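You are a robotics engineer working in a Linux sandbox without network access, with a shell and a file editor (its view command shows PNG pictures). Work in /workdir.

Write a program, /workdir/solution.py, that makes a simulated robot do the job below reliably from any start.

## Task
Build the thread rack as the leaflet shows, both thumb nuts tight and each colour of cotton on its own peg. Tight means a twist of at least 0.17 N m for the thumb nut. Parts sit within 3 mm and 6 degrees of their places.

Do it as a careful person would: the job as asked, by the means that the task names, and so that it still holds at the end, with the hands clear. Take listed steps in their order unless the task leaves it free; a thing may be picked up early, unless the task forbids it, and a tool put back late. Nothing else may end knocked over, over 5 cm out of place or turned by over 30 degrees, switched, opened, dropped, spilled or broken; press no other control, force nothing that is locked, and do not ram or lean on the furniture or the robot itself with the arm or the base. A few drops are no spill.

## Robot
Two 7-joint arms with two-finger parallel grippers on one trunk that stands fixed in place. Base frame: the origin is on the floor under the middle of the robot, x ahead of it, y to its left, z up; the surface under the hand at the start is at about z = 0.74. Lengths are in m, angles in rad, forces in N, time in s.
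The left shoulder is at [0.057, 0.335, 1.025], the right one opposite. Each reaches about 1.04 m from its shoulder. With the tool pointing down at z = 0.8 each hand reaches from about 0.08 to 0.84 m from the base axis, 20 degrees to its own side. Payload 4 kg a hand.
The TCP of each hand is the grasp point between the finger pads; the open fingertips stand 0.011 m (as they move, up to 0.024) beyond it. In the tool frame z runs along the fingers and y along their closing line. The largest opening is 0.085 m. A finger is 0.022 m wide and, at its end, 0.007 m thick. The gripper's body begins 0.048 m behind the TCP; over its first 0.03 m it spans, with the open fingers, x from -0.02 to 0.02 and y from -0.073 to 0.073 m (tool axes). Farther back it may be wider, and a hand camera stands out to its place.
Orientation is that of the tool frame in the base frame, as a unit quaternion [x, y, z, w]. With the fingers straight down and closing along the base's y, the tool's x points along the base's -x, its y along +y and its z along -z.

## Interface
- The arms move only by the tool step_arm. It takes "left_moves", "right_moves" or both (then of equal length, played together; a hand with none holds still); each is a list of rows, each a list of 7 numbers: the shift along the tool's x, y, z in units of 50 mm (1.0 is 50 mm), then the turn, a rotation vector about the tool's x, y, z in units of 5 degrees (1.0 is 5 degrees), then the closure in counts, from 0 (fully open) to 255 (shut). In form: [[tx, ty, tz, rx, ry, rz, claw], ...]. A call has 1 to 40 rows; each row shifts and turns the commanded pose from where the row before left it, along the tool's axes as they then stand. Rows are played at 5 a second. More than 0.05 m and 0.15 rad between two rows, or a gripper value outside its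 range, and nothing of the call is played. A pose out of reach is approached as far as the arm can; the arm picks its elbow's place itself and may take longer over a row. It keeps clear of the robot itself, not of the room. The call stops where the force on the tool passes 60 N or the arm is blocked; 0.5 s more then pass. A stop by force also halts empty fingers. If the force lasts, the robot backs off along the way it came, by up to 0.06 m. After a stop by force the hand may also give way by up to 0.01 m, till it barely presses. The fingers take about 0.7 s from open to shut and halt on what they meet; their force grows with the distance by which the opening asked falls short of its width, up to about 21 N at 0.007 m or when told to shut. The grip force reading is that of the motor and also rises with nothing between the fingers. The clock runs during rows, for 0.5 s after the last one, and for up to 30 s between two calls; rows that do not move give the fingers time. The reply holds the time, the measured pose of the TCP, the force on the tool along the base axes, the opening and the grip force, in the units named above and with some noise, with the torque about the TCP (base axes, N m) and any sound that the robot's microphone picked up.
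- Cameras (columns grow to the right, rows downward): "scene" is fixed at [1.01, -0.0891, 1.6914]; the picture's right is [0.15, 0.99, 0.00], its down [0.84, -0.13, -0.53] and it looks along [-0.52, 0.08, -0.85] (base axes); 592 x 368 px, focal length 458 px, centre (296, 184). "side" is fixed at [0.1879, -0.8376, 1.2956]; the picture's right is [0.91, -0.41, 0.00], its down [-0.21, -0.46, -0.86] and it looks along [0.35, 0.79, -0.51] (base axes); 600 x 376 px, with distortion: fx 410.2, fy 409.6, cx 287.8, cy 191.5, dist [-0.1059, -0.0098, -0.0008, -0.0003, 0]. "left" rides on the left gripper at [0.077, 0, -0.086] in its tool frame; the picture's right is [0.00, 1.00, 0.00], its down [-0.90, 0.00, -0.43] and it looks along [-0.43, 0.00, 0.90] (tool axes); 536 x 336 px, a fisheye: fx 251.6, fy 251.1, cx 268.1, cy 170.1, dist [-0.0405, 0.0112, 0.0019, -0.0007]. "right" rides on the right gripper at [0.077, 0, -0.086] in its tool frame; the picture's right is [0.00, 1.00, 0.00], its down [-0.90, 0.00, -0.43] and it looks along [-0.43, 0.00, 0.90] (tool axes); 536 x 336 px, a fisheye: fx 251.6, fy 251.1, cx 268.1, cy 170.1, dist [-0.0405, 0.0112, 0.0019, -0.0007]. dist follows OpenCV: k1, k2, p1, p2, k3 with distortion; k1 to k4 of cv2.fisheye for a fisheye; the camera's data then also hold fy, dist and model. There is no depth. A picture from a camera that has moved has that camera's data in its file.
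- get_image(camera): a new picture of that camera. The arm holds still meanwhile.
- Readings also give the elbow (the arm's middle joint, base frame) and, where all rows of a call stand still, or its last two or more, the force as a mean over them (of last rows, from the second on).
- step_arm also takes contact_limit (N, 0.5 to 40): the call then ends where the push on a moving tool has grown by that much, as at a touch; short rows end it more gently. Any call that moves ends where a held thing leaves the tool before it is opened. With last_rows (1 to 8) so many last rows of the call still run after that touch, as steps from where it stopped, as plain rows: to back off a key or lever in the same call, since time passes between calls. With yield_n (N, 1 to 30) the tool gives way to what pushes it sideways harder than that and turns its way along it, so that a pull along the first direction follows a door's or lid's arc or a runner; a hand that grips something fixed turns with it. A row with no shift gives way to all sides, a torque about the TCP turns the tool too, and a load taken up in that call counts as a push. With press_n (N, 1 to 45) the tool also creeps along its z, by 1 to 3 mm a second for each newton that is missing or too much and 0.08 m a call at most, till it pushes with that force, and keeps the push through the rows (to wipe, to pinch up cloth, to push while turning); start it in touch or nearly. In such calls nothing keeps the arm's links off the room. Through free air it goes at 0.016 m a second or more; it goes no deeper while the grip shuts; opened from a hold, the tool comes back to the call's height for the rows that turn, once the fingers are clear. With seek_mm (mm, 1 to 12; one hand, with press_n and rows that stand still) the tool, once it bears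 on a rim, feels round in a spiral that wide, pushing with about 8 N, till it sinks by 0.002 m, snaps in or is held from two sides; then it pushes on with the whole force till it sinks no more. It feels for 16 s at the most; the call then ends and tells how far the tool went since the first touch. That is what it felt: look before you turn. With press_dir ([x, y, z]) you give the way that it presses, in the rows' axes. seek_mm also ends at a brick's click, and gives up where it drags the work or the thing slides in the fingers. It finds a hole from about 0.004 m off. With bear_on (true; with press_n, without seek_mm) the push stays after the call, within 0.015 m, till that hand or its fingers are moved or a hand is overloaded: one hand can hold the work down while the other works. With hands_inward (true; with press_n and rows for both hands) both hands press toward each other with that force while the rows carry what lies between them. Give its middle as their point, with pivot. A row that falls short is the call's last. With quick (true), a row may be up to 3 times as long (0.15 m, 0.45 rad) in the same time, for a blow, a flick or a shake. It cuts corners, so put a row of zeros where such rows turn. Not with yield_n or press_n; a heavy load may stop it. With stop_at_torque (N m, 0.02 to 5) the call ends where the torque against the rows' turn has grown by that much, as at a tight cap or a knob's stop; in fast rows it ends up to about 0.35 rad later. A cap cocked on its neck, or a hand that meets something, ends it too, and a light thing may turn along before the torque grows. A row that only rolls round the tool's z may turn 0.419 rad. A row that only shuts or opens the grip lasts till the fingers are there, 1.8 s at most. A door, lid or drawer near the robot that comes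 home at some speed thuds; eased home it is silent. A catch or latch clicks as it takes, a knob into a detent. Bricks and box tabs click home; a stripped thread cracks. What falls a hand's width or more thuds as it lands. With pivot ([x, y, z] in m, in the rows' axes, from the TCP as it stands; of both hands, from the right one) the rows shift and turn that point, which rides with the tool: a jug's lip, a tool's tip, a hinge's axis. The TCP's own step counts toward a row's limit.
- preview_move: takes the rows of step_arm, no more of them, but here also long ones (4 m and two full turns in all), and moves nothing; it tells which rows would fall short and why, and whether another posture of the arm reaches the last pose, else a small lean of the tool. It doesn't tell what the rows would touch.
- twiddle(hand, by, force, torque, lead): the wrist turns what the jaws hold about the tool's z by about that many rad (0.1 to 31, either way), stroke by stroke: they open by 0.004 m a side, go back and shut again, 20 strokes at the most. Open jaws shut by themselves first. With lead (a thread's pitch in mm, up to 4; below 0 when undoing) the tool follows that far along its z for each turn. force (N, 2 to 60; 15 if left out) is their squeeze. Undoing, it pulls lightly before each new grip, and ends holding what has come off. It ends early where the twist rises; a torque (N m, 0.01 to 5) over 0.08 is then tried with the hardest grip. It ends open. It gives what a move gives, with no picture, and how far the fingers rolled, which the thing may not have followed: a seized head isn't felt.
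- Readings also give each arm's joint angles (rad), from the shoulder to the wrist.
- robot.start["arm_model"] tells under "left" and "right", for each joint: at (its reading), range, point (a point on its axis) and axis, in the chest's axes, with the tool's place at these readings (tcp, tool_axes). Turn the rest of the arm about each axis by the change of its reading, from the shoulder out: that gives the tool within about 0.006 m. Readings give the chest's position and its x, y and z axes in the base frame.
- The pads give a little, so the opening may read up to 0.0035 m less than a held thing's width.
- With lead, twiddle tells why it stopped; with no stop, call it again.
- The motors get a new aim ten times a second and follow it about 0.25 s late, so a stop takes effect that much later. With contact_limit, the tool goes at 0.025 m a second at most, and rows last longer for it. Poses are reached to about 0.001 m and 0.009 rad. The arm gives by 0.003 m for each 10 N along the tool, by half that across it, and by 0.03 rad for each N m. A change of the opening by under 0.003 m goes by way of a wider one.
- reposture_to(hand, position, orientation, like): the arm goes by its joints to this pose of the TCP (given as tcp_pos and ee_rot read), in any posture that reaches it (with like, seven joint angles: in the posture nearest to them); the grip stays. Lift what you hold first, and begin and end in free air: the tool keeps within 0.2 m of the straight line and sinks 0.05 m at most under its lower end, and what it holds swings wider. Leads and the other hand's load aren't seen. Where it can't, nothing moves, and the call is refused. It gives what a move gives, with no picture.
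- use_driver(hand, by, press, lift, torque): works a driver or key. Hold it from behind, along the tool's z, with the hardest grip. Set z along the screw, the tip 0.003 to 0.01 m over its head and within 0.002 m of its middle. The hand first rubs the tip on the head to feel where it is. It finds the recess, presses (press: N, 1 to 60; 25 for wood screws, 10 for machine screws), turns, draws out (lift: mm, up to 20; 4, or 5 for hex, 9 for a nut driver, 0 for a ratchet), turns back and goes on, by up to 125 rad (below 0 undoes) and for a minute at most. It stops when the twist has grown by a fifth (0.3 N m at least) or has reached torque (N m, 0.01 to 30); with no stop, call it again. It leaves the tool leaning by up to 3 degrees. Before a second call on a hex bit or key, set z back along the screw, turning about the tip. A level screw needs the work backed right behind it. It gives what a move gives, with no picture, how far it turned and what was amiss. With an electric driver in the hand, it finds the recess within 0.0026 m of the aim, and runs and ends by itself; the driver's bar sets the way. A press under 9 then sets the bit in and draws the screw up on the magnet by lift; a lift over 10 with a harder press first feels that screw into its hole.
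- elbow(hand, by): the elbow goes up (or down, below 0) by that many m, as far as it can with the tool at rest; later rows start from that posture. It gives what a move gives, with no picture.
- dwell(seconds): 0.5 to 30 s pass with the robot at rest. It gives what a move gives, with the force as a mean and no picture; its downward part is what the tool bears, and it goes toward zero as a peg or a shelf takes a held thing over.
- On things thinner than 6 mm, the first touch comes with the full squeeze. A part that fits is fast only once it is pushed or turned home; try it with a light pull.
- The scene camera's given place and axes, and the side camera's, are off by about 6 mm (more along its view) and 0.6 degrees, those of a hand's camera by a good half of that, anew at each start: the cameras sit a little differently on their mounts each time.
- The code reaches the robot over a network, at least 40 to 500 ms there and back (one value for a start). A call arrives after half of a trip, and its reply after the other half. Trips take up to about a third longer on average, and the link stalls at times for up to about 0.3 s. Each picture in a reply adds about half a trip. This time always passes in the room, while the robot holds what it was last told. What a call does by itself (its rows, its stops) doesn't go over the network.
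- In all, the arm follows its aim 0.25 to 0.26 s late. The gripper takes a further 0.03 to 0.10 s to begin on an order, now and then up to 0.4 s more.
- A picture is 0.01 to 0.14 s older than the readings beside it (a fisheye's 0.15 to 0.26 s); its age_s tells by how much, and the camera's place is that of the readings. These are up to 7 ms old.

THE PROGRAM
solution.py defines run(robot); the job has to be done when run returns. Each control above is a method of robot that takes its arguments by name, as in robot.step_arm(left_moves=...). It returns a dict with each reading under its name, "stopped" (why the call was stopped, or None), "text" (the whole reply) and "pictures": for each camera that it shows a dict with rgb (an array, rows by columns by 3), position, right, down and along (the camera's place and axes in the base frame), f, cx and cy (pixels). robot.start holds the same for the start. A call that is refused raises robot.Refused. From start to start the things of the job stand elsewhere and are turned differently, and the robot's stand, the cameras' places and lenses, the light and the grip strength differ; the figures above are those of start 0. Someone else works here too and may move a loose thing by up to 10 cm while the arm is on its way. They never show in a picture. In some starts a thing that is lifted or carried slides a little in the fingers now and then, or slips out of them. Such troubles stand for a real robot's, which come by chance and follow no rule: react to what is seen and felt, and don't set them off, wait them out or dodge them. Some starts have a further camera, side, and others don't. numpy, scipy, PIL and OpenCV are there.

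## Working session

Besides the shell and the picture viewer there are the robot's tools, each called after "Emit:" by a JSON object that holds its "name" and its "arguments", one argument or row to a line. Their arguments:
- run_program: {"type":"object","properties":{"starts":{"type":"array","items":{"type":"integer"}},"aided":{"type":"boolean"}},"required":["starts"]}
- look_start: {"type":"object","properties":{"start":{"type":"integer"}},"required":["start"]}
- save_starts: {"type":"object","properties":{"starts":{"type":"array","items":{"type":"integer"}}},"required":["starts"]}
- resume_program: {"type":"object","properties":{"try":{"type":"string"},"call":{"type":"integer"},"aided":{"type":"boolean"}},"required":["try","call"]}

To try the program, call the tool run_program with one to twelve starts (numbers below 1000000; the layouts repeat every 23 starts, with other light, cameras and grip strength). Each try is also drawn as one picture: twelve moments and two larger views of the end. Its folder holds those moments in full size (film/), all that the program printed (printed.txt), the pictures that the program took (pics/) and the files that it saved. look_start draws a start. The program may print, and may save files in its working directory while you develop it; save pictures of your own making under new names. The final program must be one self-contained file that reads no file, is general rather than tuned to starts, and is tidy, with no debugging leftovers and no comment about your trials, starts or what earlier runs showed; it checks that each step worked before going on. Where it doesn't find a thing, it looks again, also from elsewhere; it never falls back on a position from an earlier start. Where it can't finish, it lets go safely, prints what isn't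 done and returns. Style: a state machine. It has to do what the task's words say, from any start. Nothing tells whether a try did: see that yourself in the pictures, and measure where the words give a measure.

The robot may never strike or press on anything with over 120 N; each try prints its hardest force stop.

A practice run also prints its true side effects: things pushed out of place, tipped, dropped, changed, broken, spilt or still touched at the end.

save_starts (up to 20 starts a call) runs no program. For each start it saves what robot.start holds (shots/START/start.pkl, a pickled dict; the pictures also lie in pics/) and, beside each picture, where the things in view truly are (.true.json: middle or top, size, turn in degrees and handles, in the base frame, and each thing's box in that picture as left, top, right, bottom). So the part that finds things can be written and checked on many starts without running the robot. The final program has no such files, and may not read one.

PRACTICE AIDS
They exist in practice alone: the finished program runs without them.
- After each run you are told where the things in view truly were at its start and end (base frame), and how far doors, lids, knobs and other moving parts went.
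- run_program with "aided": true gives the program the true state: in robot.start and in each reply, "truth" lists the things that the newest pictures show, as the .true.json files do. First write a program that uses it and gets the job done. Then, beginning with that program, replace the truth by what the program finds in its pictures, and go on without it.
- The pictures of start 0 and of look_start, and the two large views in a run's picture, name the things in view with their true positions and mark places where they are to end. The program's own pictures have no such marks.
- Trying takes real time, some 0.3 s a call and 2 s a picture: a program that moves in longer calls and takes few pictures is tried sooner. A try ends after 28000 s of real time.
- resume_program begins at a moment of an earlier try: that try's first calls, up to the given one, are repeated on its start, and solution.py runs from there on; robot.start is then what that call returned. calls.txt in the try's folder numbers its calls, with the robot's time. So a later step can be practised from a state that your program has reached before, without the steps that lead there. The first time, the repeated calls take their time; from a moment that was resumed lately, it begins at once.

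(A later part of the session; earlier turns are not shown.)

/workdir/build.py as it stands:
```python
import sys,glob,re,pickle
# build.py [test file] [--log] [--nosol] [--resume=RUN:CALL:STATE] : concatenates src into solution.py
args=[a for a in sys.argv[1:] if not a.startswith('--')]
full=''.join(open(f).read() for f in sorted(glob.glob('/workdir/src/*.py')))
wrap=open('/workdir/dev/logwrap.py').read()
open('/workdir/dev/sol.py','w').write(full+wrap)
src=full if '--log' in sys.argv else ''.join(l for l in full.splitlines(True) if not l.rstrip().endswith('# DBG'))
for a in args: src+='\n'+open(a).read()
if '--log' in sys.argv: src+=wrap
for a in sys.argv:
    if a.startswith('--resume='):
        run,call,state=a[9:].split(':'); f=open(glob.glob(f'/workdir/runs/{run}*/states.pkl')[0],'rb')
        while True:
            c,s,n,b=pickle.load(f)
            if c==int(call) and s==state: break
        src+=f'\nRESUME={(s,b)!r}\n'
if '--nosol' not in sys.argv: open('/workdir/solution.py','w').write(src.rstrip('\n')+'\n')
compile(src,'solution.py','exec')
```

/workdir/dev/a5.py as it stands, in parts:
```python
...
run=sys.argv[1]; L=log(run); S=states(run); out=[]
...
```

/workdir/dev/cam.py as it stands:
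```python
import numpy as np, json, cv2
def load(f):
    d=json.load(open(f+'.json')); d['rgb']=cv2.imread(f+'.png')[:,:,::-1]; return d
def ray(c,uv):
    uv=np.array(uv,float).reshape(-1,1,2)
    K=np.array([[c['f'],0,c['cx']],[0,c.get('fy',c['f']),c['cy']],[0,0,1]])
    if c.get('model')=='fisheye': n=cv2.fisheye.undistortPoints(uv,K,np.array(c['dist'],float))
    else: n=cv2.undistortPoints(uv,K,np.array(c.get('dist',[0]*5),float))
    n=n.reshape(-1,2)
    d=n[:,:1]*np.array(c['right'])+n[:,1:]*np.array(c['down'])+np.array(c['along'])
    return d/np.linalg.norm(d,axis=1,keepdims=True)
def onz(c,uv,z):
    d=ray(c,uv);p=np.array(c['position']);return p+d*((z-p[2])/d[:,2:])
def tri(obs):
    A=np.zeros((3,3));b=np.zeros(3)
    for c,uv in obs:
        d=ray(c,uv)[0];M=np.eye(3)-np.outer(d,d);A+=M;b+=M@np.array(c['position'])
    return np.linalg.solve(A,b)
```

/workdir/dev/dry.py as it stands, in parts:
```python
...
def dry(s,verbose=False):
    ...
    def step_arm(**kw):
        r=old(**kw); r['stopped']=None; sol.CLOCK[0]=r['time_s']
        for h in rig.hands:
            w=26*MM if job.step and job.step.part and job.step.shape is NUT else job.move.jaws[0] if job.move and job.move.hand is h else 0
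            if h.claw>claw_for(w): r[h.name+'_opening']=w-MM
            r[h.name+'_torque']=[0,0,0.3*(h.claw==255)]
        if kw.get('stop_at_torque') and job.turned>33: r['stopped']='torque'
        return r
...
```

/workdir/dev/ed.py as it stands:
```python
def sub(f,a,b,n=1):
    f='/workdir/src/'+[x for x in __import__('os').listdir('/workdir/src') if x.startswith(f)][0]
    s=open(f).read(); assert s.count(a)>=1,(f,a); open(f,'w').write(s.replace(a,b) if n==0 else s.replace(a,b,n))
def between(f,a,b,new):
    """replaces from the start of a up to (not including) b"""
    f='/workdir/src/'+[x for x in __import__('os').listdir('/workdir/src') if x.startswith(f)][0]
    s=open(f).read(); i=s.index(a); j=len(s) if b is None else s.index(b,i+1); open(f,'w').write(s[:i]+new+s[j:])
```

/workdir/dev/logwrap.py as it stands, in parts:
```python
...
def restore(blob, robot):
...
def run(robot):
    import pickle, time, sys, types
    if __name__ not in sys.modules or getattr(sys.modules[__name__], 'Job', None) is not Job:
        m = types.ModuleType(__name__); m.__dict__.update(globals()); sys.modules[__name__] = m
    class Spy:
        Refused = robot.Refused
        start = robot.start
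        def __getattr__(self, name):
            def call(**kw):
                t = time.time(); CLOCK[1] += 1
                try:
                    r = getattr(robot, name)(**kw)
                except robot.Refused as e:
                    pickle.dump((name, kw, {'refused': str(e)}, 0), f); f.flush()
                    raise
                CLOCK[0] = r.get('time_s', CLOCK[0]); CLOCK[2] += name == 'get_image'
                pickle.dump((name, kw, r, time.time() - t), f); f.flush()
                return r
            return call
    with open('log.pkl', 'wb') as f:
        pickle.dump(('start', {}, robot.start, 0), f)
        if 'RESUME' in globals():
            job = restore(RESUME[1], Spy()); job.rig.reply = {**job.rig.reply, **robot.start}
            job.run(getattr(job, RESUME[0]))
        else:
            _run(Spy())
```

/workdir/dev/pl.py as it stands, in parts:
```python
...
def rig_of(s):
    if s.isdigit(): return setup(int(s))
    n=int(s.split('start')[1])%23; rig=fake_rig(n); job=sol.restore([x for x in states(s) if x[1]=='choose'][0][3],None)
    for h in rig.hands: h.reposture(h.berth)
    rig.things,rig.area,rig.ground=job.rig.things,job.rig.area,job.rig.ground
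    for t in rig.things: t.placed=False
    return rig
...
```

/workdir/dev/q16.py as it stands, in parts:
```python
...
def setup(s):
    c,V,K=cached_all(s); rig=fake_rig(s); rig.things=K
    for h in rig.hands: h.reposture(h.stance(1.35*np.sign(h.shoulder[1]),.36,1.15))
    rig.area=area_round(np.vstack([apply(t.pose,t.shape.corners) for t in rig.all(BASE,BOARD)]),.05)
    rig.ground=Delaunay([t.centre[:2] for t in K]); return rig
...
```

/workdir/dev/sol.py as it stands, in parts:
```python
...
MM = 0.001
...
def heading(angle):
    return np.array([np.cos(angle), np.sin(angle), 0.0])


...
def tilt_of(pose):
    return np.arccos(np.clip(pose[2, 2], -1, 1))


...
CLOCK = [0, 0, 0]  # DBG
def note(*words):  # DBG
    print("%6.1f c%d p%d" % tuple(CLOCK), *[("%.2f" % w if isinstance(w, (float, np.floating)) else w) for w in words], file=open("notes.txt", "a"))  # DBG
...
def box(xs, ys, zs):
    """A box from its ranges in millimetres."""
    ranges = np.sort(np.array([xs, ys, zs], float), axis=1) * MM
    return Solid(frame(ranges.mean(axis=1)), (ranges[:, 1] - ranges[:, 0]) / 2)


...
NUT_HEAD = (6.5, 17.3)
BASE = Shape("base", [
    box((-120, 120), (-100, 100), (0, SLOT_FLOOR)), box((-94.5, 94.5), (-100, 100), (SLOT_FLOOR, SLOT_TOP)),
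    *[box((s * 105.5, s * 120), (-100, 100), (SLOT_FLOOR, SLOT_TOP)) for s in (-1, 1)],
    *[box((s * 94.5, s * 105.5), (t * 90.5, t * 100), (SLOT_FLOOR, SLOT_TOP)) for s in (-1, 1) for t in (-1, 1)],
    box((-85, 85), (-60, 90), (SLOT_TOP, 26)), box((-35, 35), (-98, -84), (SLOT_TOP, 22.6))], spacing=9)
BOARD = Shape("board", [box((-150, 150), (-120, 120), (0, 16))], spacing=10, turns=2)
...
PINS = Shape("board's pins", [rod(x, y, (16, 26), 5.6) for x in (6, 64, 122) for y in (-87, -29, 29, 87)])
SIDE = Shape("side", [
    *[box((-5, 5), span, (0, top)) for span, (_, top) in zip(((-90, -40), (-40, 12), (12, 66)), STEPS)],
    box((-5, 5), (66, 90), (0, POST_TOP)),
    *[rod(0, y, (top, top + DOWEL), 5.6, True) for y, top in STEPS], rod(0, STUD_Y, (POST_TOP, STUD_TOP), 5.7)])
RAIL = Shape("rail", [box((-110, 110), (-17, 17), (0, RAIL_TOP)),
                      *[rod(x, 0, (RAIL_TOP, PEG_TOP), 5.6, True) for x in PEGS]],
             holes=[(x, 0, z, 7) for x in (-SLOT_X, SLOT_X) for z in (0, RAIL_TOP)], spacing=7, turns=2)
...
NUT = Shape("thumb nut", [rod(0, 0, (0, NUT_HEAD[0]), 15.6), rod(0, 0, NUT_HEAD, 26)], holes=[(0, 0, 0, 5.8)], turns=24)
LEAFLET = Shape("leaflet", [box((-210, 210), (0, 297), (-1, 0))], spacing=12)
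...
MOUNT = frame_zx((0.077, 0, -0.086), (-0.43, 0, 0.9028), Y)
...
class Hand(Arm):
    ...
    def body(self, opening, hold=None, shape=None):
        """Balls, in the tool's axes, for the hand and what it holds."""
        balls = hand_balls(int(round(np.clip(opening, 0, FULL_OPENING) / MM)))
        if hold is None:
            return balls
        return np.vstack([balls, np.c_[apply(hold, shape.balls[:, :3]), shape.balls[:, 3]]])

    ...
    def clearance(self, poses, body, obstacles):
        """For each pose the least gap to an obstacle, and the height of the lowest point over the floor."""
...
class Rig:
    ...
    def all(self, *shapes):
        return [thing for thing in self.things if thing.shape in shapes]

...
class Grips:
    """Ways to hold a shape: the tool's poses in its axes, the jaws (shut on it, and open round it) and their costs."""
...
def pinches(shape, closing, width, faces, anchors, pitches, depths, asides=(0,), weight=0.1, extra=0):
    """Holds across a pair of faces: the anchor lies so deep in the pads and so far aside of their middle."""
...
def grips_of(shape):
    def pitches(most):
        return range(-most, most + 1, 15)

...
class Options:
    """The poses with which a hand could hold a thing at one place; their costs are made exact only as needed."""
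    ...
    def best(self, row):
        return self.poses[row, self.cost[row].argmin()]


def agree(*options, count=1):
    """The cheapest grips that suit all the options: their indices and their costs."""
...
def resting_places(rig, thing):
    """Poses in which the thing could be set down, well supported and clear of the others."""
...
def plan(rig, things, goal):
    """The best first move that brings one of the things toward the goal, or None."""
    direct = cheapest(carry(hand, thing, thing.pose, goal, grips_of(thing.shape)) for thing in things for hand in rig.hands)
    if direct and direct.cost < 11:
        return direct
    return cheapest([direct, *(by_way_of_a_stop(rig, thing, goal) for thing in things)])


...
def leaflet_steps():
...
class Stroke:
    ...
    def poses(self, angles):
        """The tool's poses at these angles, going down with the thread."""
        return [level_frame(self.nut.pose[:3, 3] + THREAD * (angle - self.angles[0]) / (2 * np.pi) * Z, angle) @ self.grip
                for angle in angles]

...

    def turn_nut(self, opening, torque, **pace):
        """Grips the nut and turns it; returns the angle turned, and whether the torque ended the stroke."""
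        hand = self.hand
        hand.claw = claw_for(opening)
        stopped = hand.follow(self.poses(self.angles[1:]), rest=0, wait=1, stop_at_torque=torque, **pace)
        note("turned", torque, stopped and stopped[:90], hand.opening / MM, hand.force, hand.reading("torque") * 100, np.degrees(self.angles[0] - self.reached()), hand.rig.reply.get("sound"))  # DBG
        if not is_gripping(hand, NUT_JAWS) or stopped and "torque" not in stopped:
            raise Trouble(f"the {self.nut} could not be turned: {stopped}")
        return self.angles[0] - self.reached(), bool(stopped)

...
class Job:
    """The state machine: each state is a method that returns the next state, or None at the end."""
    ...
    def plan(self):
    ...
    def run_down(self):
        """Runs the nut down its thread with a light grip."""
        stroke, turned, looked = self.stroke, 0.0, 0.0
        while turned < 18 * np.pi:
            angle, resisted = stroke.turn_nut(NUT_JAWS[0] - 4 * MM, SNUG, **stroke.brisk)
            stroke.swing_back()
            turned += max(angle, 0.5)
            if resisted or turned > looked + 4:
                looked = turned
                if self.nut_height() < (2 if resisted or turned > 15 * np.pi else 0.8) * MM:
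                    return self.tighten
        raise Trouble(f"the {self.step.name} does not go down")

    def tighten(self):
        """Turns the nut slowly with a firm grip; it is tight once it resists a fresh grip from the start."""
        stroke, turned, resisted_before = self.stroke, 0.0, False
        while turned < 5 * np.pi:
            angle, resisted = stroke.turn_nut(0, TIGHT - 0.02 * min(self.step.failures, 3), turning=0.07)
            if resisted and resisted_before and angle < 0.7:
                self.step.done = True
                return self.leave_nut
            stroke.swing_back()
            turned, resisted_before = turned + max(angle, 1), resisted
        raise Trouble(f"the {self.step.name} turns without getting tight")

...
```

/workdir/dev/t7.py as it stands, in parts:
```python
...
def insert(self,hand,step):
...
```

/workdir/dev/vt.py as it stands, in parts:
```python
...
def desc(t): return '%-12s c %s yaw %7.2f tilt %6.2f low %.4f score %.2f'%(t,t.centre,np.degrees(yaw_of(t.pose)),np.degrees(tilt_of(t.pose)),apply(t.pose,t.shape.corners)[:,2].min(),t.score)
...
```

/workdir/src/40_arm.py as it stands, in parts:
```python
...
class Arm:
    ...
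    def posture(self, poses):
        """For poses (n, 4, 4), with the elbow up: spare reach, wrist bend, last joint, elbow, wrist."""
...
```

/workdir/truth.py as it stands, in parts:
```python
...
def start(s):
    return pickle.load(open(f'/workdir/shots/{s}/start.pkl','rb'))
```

```bash
cd /workdir/dev && cat > a6.py <<'E'
from pl import *
rig=rig_of(sys.argv[1]); S=leaflet_steps(); S[0].part=rig.all(BASE)[0]
for t in rig.all(SIDE,BOARD,BASE,LEAFLET,RAIL): print(desc(t))
m=plan(rig,rig.all(SIDE),S[1].goal); m.thing.pose=S[1].goal; t=[x for x in rig.all(SIDE) if x is not m.thing][0]
G=grips_of(SIDE)
for h in rig.hands:
    o=Options(h,t,t.pose,G); sp,b,r,_,_=h.posture(o.poses[:,0]); k=np.argsort(-sp)[:14]
    print(h.name,h.shoulder,np.isfinite(o.awkward).sum(),np.isfinite(o.cost).sum(),agree(o,count=5))
    for i in k:
        gp,ht=h.clearance(o.poses[i],h.body(G.jaws[i,1]),o.obstacles)
        print('  spare %.0f bend %.2f roll %.2f pitch %.0f'%(sp[i]/MM,b[i],r[i],np.degrees(np.pi-tilt_of(o.poses[i,0]))),(G.poses[i,:3,3]/MM).round(),G.jaws[i,0],'gap %.1f h %.1f'%(gp[0]/MM,ht[0]/MM),'awk %.1f c %.1f'%(o.awkward[i,0],G.costs[i]))
E
python3 a6.py 4; python3 - <<'E'
import sys; sys.path.insert(0,'/workdir/dev')
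from vt import *
for s in (1,2,4,5,9,11,13,14,15,16,20,22):
    print(s,[(np.round(t['centre'][:2],2).tolist(),round(t['yaw'])) for t in true_things(s) if 'side' in t['name'] or 'base' in t['name']])
E
```

```text
leaflet      c [0.9184 0.1625 0.8761] yaw  -36.03 tilt  61.08 low 0.7444 score 0.00
base         c [ 0.7019 -0.0485  0.753 ] yaw  -48.28 tilt   0.00 low 0.7400 score 0.00
board        c [ 0.903  -0.2537  0.748 ] yaw   47.94 tilt   0.00 low 0.7400 score 0.00
board        c [0.4887 0.1412 0.748 ] yaw   45.00 tilt   0.00 low 0.7400 score 0.00
side         c [ 0.9482 -0.2032  0.8367] yaw -131.98 tilt   0.24 low 0.7460 score 0.00
side         c [ 0.9863 -0.1607  0.8367] yaw -131.97 tilt   0.27 low 0.7461 score 0.00
rail         c [ 0.7457 -0.3649  0.759 ] yaw  137.92 tilt   0.00 low 0.7400 score 0.00
rail         c [ 0.9062 -0.25    0.775 ] yaw  138.05 tilt   0.00 low 0.7560 score 0.00
rail         c [ 0.8612 -0.3563  0.775 ] yaw  145.00 tilt   0.00 low 0.7560 score 0.00
left [0.0602 0.3301 1.0249] 28 0 (array([], dtype=int64), array([], dtype=float64))
  spare 42 bend 0.51 roll 2.48 pitch 75 [  0. -95.  29.] 0.01 gap -45.7 h -45.2 awk 2.0 c 3.8
  spare 42 bend 0.51 roll -0.66 pitch 75 [  0. -95.  29.] 0.01 gap -45.7 h -2.3 awk 0.9 c 3.8
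  spare 35 bend 0.49 roll -0.71 pitch 75 [  0. -88.  27.] 0.01 gap -51.4 h -4.1 awk 1.0 c 3.1
  spare 35 bend 0.49 roll 2.43 pitch 75 [  0. -88.  27.] 0.01 gap -51.4 h -47.0 awk 2.0 c 3.1
  spare 26 bend 0.34 roll -1.73 pitch 60 [  0. -93.  33.] 0.01 gap -38.9 h -11.1 awk 1.6 c 3.7
  spare 26 bend 0.34 roll 1.41 pitch 60 [  0. -93.  33.] 0.01 gap -38.9 h 17.5 awk 1.1 c 3.8
  spare 26 bend 0.76 roll -0.44 pitch 90 [  0. -96.  24.] 0.01 gap -46.6 h -30.6 awk 1.4 c 3.7
  spare 26 bend 0.76 roll 2.70 pitch 90 [  0. -96.  24.] 0.01 gap -46.6 h -74.5 awk 3.0 c 3.7
  spare 26 bend 0.45 roll 2.33 pitch 75 [  0. -77.  30.] 0.01 gap -53.8 h -43.9 awk 2.1 c 2.6
  spare 26 bend 0.45 roll -0.81 pitch 75 [  0. -77.  30.] 0.01 gap -53.8 h -1.0 awk 1.2 c 2.6
  spare 21 bend 0.43 roll -0.87 pitch 75 [  0. -72.  29.] 0.01 gap -53.3 h -2.3 awk 1.4 c 2.5
  spare 21 bend 0.43 roll 2.27 pitch 75 [  0. -72.  29.] 0.01 gap -53.3 h -45.2 awk 2.2 c 2.5
  spare 20 bend 0.35 roll -1.83 pitch 60 [  0. -87.  29.] 0.01 gap -34.5 h -14.6 awk 1.8 c 3.1
  spare 20 bend 0.35 roll 1.31 pitch 60 [  0. -87.  29.] 0.01 gap -34.5 h 14.0 awk 1.3 c 3.1
right [ 0.0602 -0.3299  1.0249] 0 0 (array([], dtype=int64), array([], dtype=float64))
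  spare -45 bend 1.27 roll -1.60 pitch 60 [  0. -93.  33.] 0.01 gap -38.8 h -11.1 awk inf c 3.7
  spare -45 bend 1.27 roll 1.54 pitch 60 [  0. -93.  33.] 0.01 gap -38.8 h 17.5 awk inf c 3.8
  spare -45 bend 1.00 roll -1.49 pitch 75 [ 23.  78. 141.] 0.024 gap 40.0 h 109.5 awk inf c 5.5
  spare -45 bend 1.00 roll 1.65 pitch 75 [ 23.  78. 141.] 0.024 gap 13.7 h 66.5 awk inf c 5.5
  spare -47 bend 0.99 roll 1.65 pitch 75 [ 21.  78. 141.] 0.024 gap 12.2 h 65.8 awk inf c 3.5
  spare -47 bend 0.99 roll -1.49 pitch 75 [ 21.  78. 141.] 0.024 gap 40.0 h 108.7 awk inf c 3.5
  spare -47 bend 1.26 roll 1.54 pitch 60 [  0. -87.  29.] 0.01 gap -34.5 h 14.0 awk inf c 3.1
  spare -47 bend 1.26 roll -1.60 pitch 60 [  0. -87.  29.] 0.01 gap -34.5 h -14.6 awk inf c 3.1
  spare -50 bend 1.25 roll -1.62 pitch 60 [  0. -75.  35.] 0.01 gap -23.6 h -8.7 awk inf c 2.8
  spare -50 bend 1.25 roll 1.52 pitch 60 [  0. -75.  35.] 0.01 gap -23.6 h 20.0 awk inf c 2.8
  spare -50 bend 1.29 roll -1.41 pitch 75 [  0. -95.  29.] 0.01 gap -45.8 h -45.2 awk inf c 3.8
  spare -50 bend 1.29 roll 1.73 pitch 75 [  0. -95.  29.] 0.01 gap -45.8 h -2.3 awk inf c 3.8
  spare -51 bend 0.99 roll -1.49 pitch 75 [ 14.  78. 139.] 0.024 gap 40.0 h 107.0 awk inf c 2.7
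  spare -51 bend 0.99 roll 1.65 pitch 75 [ 14.  78. 139.] 0.024 gap 10.0 h 64.0 awk inf c 2.7
1 [([0.68, 0.06], 56), ([0.88, -0.13], -136), ([0.92, -0.09], -136)]
2 [([0.67, 0.07], -46), ([0.92, -0.12], -131), ([0.96, -0.07], -131)]
4 [([0.7, -0.05], -48), ([0.95, -0.2], -132), ([0.99, -0.16], -132)]
5 [([0.69, 0.09], -44), ([0.94, -0.04], -126), ([0.97, 0.0], -126)]
9 [([0.66, 0.06], -48), ([0.93, -0.13], -145), ([0.98, -0.1], -145)]
11 [([0.6, -0.05], 49), ([0.91, -0.18], -144), ([0.96, -0.14], -144)]
13 [([0.66, -0.01], -39), ([0.91, -0.18], -138), ([0.95, -0.14], -138)]
14 [([0.65, 0.13], -43), ([0.94, -0.03], -132), ([0.98, 0.01], -132)]
15 [([0.65, 0.05], -46), ([0.91, -0.12], -137), ([0.95, -0.09], -137)]
16 [([0.71, 0.12], -41), ([0.97, -0.08], -141), ([1.02, -0.04], -141)]
20 [([0.66, 0.13], -44), ([0.93, -0.07], -139), ([0.97, -0.03], -139)]
22 [([0.69, 0.02], -45), ([0.94, -0.14], -130), ([0.97, -0.1], -130)]
```

View /workdir/shots/4/pics/000_scene.png

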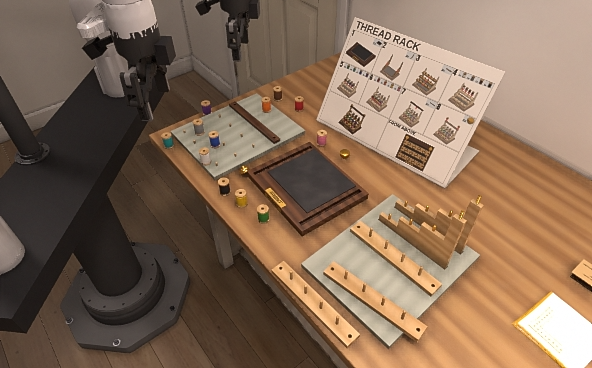

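```bash
cd /workdir && python3 - <<'E'
import sys; sys.path.insert(0,'dev')
from ed import *
between('60','        holds = [hold for way in (-1, 1) for hold in (','    return Grips(*','''        post = [box((-5, 5), (78, 78), (104, 160))]
        holds = [hold for way in (-1, 1) for hold in (
            *pinches(SIDE, way * X, 10, plates, anchors, pitches(90), (2, 7, 14), weight=1.3),
            *pinches(SIDE, way * Y, 24, post, [(0, 78, 135)], pitches(135), (-6, -3, 0, 3, 10), weight=2.0))]
        for way, skew in itertools.product((-1, 1), np.radians([-40, -23, 23, 40])):
            holds += pinches(SIDE, way * heading(np.pi / 2 + skew), round(24 * np.cos(skew) + 10 * abs(np.sin(skew))), post,
                             [(0, 78, 135)], (-85, -75, -60, 60, 75, 85), (8, 14), weight=2.0, extra=2 + 3 * abs(skew))
''')
E
python3 build.py --nosol; cd dev; python3 pl.py 4 22 1 --side; cat > a7.py <<'E'
from pl import *
rig=rig_of('5'); S=leaflet_steps(); S[0].part=rig.all(BASE)[0]
for st in S[1:-1]:
    t=[t for t in rig.all(st.shape) if not t.placed and t.colour==st.colour and (st.shape is not NUT or tilt_of(t.pose)<1)][0]; t.pose=st.goal; t.placed=True; st.part=t
t=[t for t in rig.all(NUT) if not t.placed][0]; print(desc(t)); G=grips_of(NUT); print(len(G.costs))
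for h in rig.hands:
    o=Options(h,t,t.pose,G); print(h.name,np.isfinite(o.awkward).sum(),np.isfinite(o.cost).sum()); r,c=agree(o,count=150); print(len(r),sorted({(int(round(np.degrees(np.pi-tilt_of(o.best(i))))),round(x)) for i,x in zip(r,c)}))
P=resting_places(rig,t); print(len(P),sum(tilt_of(p)>1 for p in P))
for b in rig.all(BOARD,PINS): print(desc(b))
E
python3 a7.py
```

```text
4 5s left side l 6.3 p60 j24 | right side r 10.5 p75 j35 (2s) via[ 0.87 -0.3   0.76] t0 | right side r 2.0 p45 j24 | stroke l 135deg p15 c8 | stroke r 60deg p30 c15
22 3s right side r 10.1 p75 j35 (2s) via[0.43 0.18 0.76] t0 | right side r 1.9 p30 j24 | stroke l 270deg p0 c5 | stroke r 45deg p75 c17
1 9s left side l 4.8 p60 j24 (5s) via[ 0.59 -0.04  0.74] t0 | left side r 1.9 p15 j24 | right side l 6.4 p60 j24 (3s) via[0.54 0.34 0.76] t0 | right side l 2.3 p0 j24 | stroke l 270deg p0 c5 | stroke l 270deg p0 c5
thumb nut    c [0.571  0.4728 0.7474] yaw -179.96 tilt 180.00 low 0.7387 score 0.00
716
left 6146 214
10 [(0, 5), (0, 6), (0, 10), (15, 8), (15, 12)]
right 660 0
0 []
1206 1117
board        c [ 0.8962 -0.1     0.748 ] yaw   53.86 tilt   0.00 low 0.7400 score 0.00
board        c [0.4878 0.2833 0.748 ] yaw   45.00 tilt   0.00 low 0.7400 score 0.00
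board's pins c [0.4426 0.2381 0.761 ] yaw -134.99 tilt   0.00 low 0.7560 score 0.00
```

```bash
cd /workdir && python3 - <<'E'
import sys; sys.path.insert(0,'dev')
from ed import *
between('60','        holds = pinches(NUT, Y, 26','    elif shape is RAIL','''        holds = pinches(NUT, Y, 26, [box((0, 0), (0, 0), NUT_HEAD)], [(0, 0, 12)], pitches(180)[1:], (0, 2, 4, 6, 9),
                        (-8.5, -7, -3.5, 0, 3.5, 7, 8.5))
''')
E
python3 build.py --nosol; cd dev; sed -i 's/^    rig.area=area_round/    for t in rig.all(NUT):\n        if tilt_of(t.pose)>3: t.pose=NUT.resting(t.pose,TABLE)\n    rig.area=area_round/' q16.py; python3 a7.py; python3 pl.py 5 --nut
```

```text
thumb nut    c [0.571  0.4728 0.7487] yaw -179.96 tilt 180.00 low 0.7400 score 0.00
948
left 8388 1717
80 [(0, 4), (0, 5), (0, 7), (0, 9), (0, 11), (15, 6), (15, 7), (15, 8), (15, 10), (15, 12), (15, 13), (30, 7), (30, 8), (30, 9), (30, 11), (30, 12), (30, 13), (30, 16), (30, 17), (45, 8), (45, 9), (45, 13), (45, 14), (60, 8), (60, 12)]
right 888 59
5 [(45, 9), (45, 10), (45, 14)]
1206 1117
board        c [ 0.8962 -0.1     0.748 ] yaw   53.86 tilt   0.00 low 0.7400 score 0.00
board        c [0.4878 0.2833 0.748 ] yaw   45.00 tilt   0.00 low 0.7400 score 0.00
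board's pins c [0.4426 0.2381 0.761 ] yaw -134.99 tilt   0.00 low 0.7560 score 0.00
5 12s stroke l 285deg p0 c5 | right thumb nut l 18.9 p15 j35 (9s) via[ 0.79 -0.14  0.77] t90 | right thumb nut r 6.8 p15 j35 | stroke l 75deg p30 c13
```

```bash
cd /workdir && python3 - <<'E'
s=open('dev/logwrap.py').read()
s=s.replace("""                t = time.time(); CLOCK[1] += 1
""","""                t = time.time(); CLOCK[1] += 1
                if CLOCK[0] > CAP or t - began > REAL: raise Cap()
""")
s=s.replace("""    class Spy:
""","""    began = time.time()
    class Cap(BaseException): pass
    class Spy:
""")
s=s[:s.index("        if 'RESUME' in globals():")]+"""        try:
            if 'RESUME' in globals():
                job = restore(RESUME[1], Spy()); job.rig.reply = {**job.rig.reply, **robot.start}
                job.run(getattr(job, RESUME[0]))
            else:
                job = Job(Spy()); job.rack.steps = [s for s in job.rack.steps if not any(k in s.name for k in SKIP)]; job.run()
        except Cap:
            print('CAP', CLOCK)
        note('real', time.time() - began, 'began', time.strftime('%H:%M:%S', time.gmtime(began)))
"""
open('dev/logwrap.py','w').write(s)
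s=open('build.py').read()
s=s.replace("if '--log' in sys.argv: src+=wrap\n","""opt=dict(a[2:].split('=',1) for a in sys.argv if a.startswith('--') and '=' in a)
if '--log' in sys.argv: src+=wrap+'\\nCAP,REAL,SKIP=%s,%s,%r\\n'%(opt.get('cap',2600),opt.get('real',4500),[k for k in opt.get('skip','').split(',') if k])+('PATIENCE=%s\\n'%opt['patience'] if 'patience' in opt else '')
""")
open('build.py','w').write(s)
E
python3 build.py --log --skip=reel --cap=1900 --real=2700 --patience=3 && cd dev && sed -i "s/if kw.get('stop_at_torque') and job.turned>33: r\['stopped'\]='torque'/pass/" dry.py && python3 - <<'E'
# smoke test of the screwing code on the stand-in
from pl import *
rig=rig_of('017_start3'); f=rig.robot; job=Job(f); job.rig=rig; job.rack.rig=rig; S=job.rack.steps; S[0].part=rig.all(BASE)[0]; S[0].done=True
for st in S[1:]:
    t=[t for t in rig.all(st.shape) if not t.placed and t.colour==st.colour][0]; t.pose=st.goal; t.placed=True; st.part=t; st.done=st.shape is not NUT
pic=f.start['pictures']['left']
def get_image(camera):
    P=f.P[camera]@MOUNT; return {'pictures':{camera:{**pic,'position':P[:3,3],'right':P[:3,0],'down':P[:3,1],'along':P[:3,2]}}}
f.get_image=get_image; old=f.step_arm
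def step_arm(**kw):
    r=old(**kw); r['stopped']=None
    for h in rig.hands: r[h.name+'_opening']=max(r[h.name+'_opening'],.025)
    if kw.get('stop_at_torque'): print({k:(len(v) if isinstance(v,list) else v) for k,v in kw.items()})
    return r
f.step_arm=step_arm
def nofit(thing,*a,**k): thing.score=.6; return thing
sol.fit=nofit; job.snapshot=lambda st:print(st.__name__); sol.PATIENCE=0
job.run(job.choose)
E
```

```text
choose
start_screwing
run_down
{'right_moves': 14, 'stop_at_torque': 0.15, 'quick': True}
tighten
{'right_moves': 40, 'stop_at_torque': 0.27}
{'right_moves': 29, 'stop_at_torque': 0.27}
{'right_moves': 40, 'stop_at_torque': 0.27}
{'right_moves': 29, 'stop_at_torque': 0.27}
{'right_moves': 40, 'stop_at_torque': 0.27}
{'right_moves': 29, 'stop_at_torque': 0.27}
{'right_moves': 40, 'stop_at_torque': 0.27}
{'right_moves': 29, 'stop_at_torque': 0.27}
left thumb nut: the left thumb nut turns without getting tight
finish
Not done: left thumb nut, right thumb nut
```

```bash
cd /workdir && python3 - <<'E'
import sys; sys.path.insert(0,'dev')
from ed import *
sub('70','''    def turn_nut(self, opening, torque, **pace):''','''    def turn_nut(self, opening, torque, angles, **pace):''')
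sub('70','self.poses(self.angles[1:]), rest=0','self.poses(angles[1:]), rest=0')
sub('80','SNUG, **stroke.brisk','SNUG, stroke.angles, **stroke.brisk')
sub('80','min(self.step.failures, 3), turning=0.07','min(self.step.failures, 3), stroke.angles[:10], turning=0.07')
sub('80','while turned < 5 * np.pi:','while turned < 4 * np.pi:')
E
python3 build.py --log --skip=reel --cap=1900 --real=2700 --patience=3
```

```text
(no output)
```

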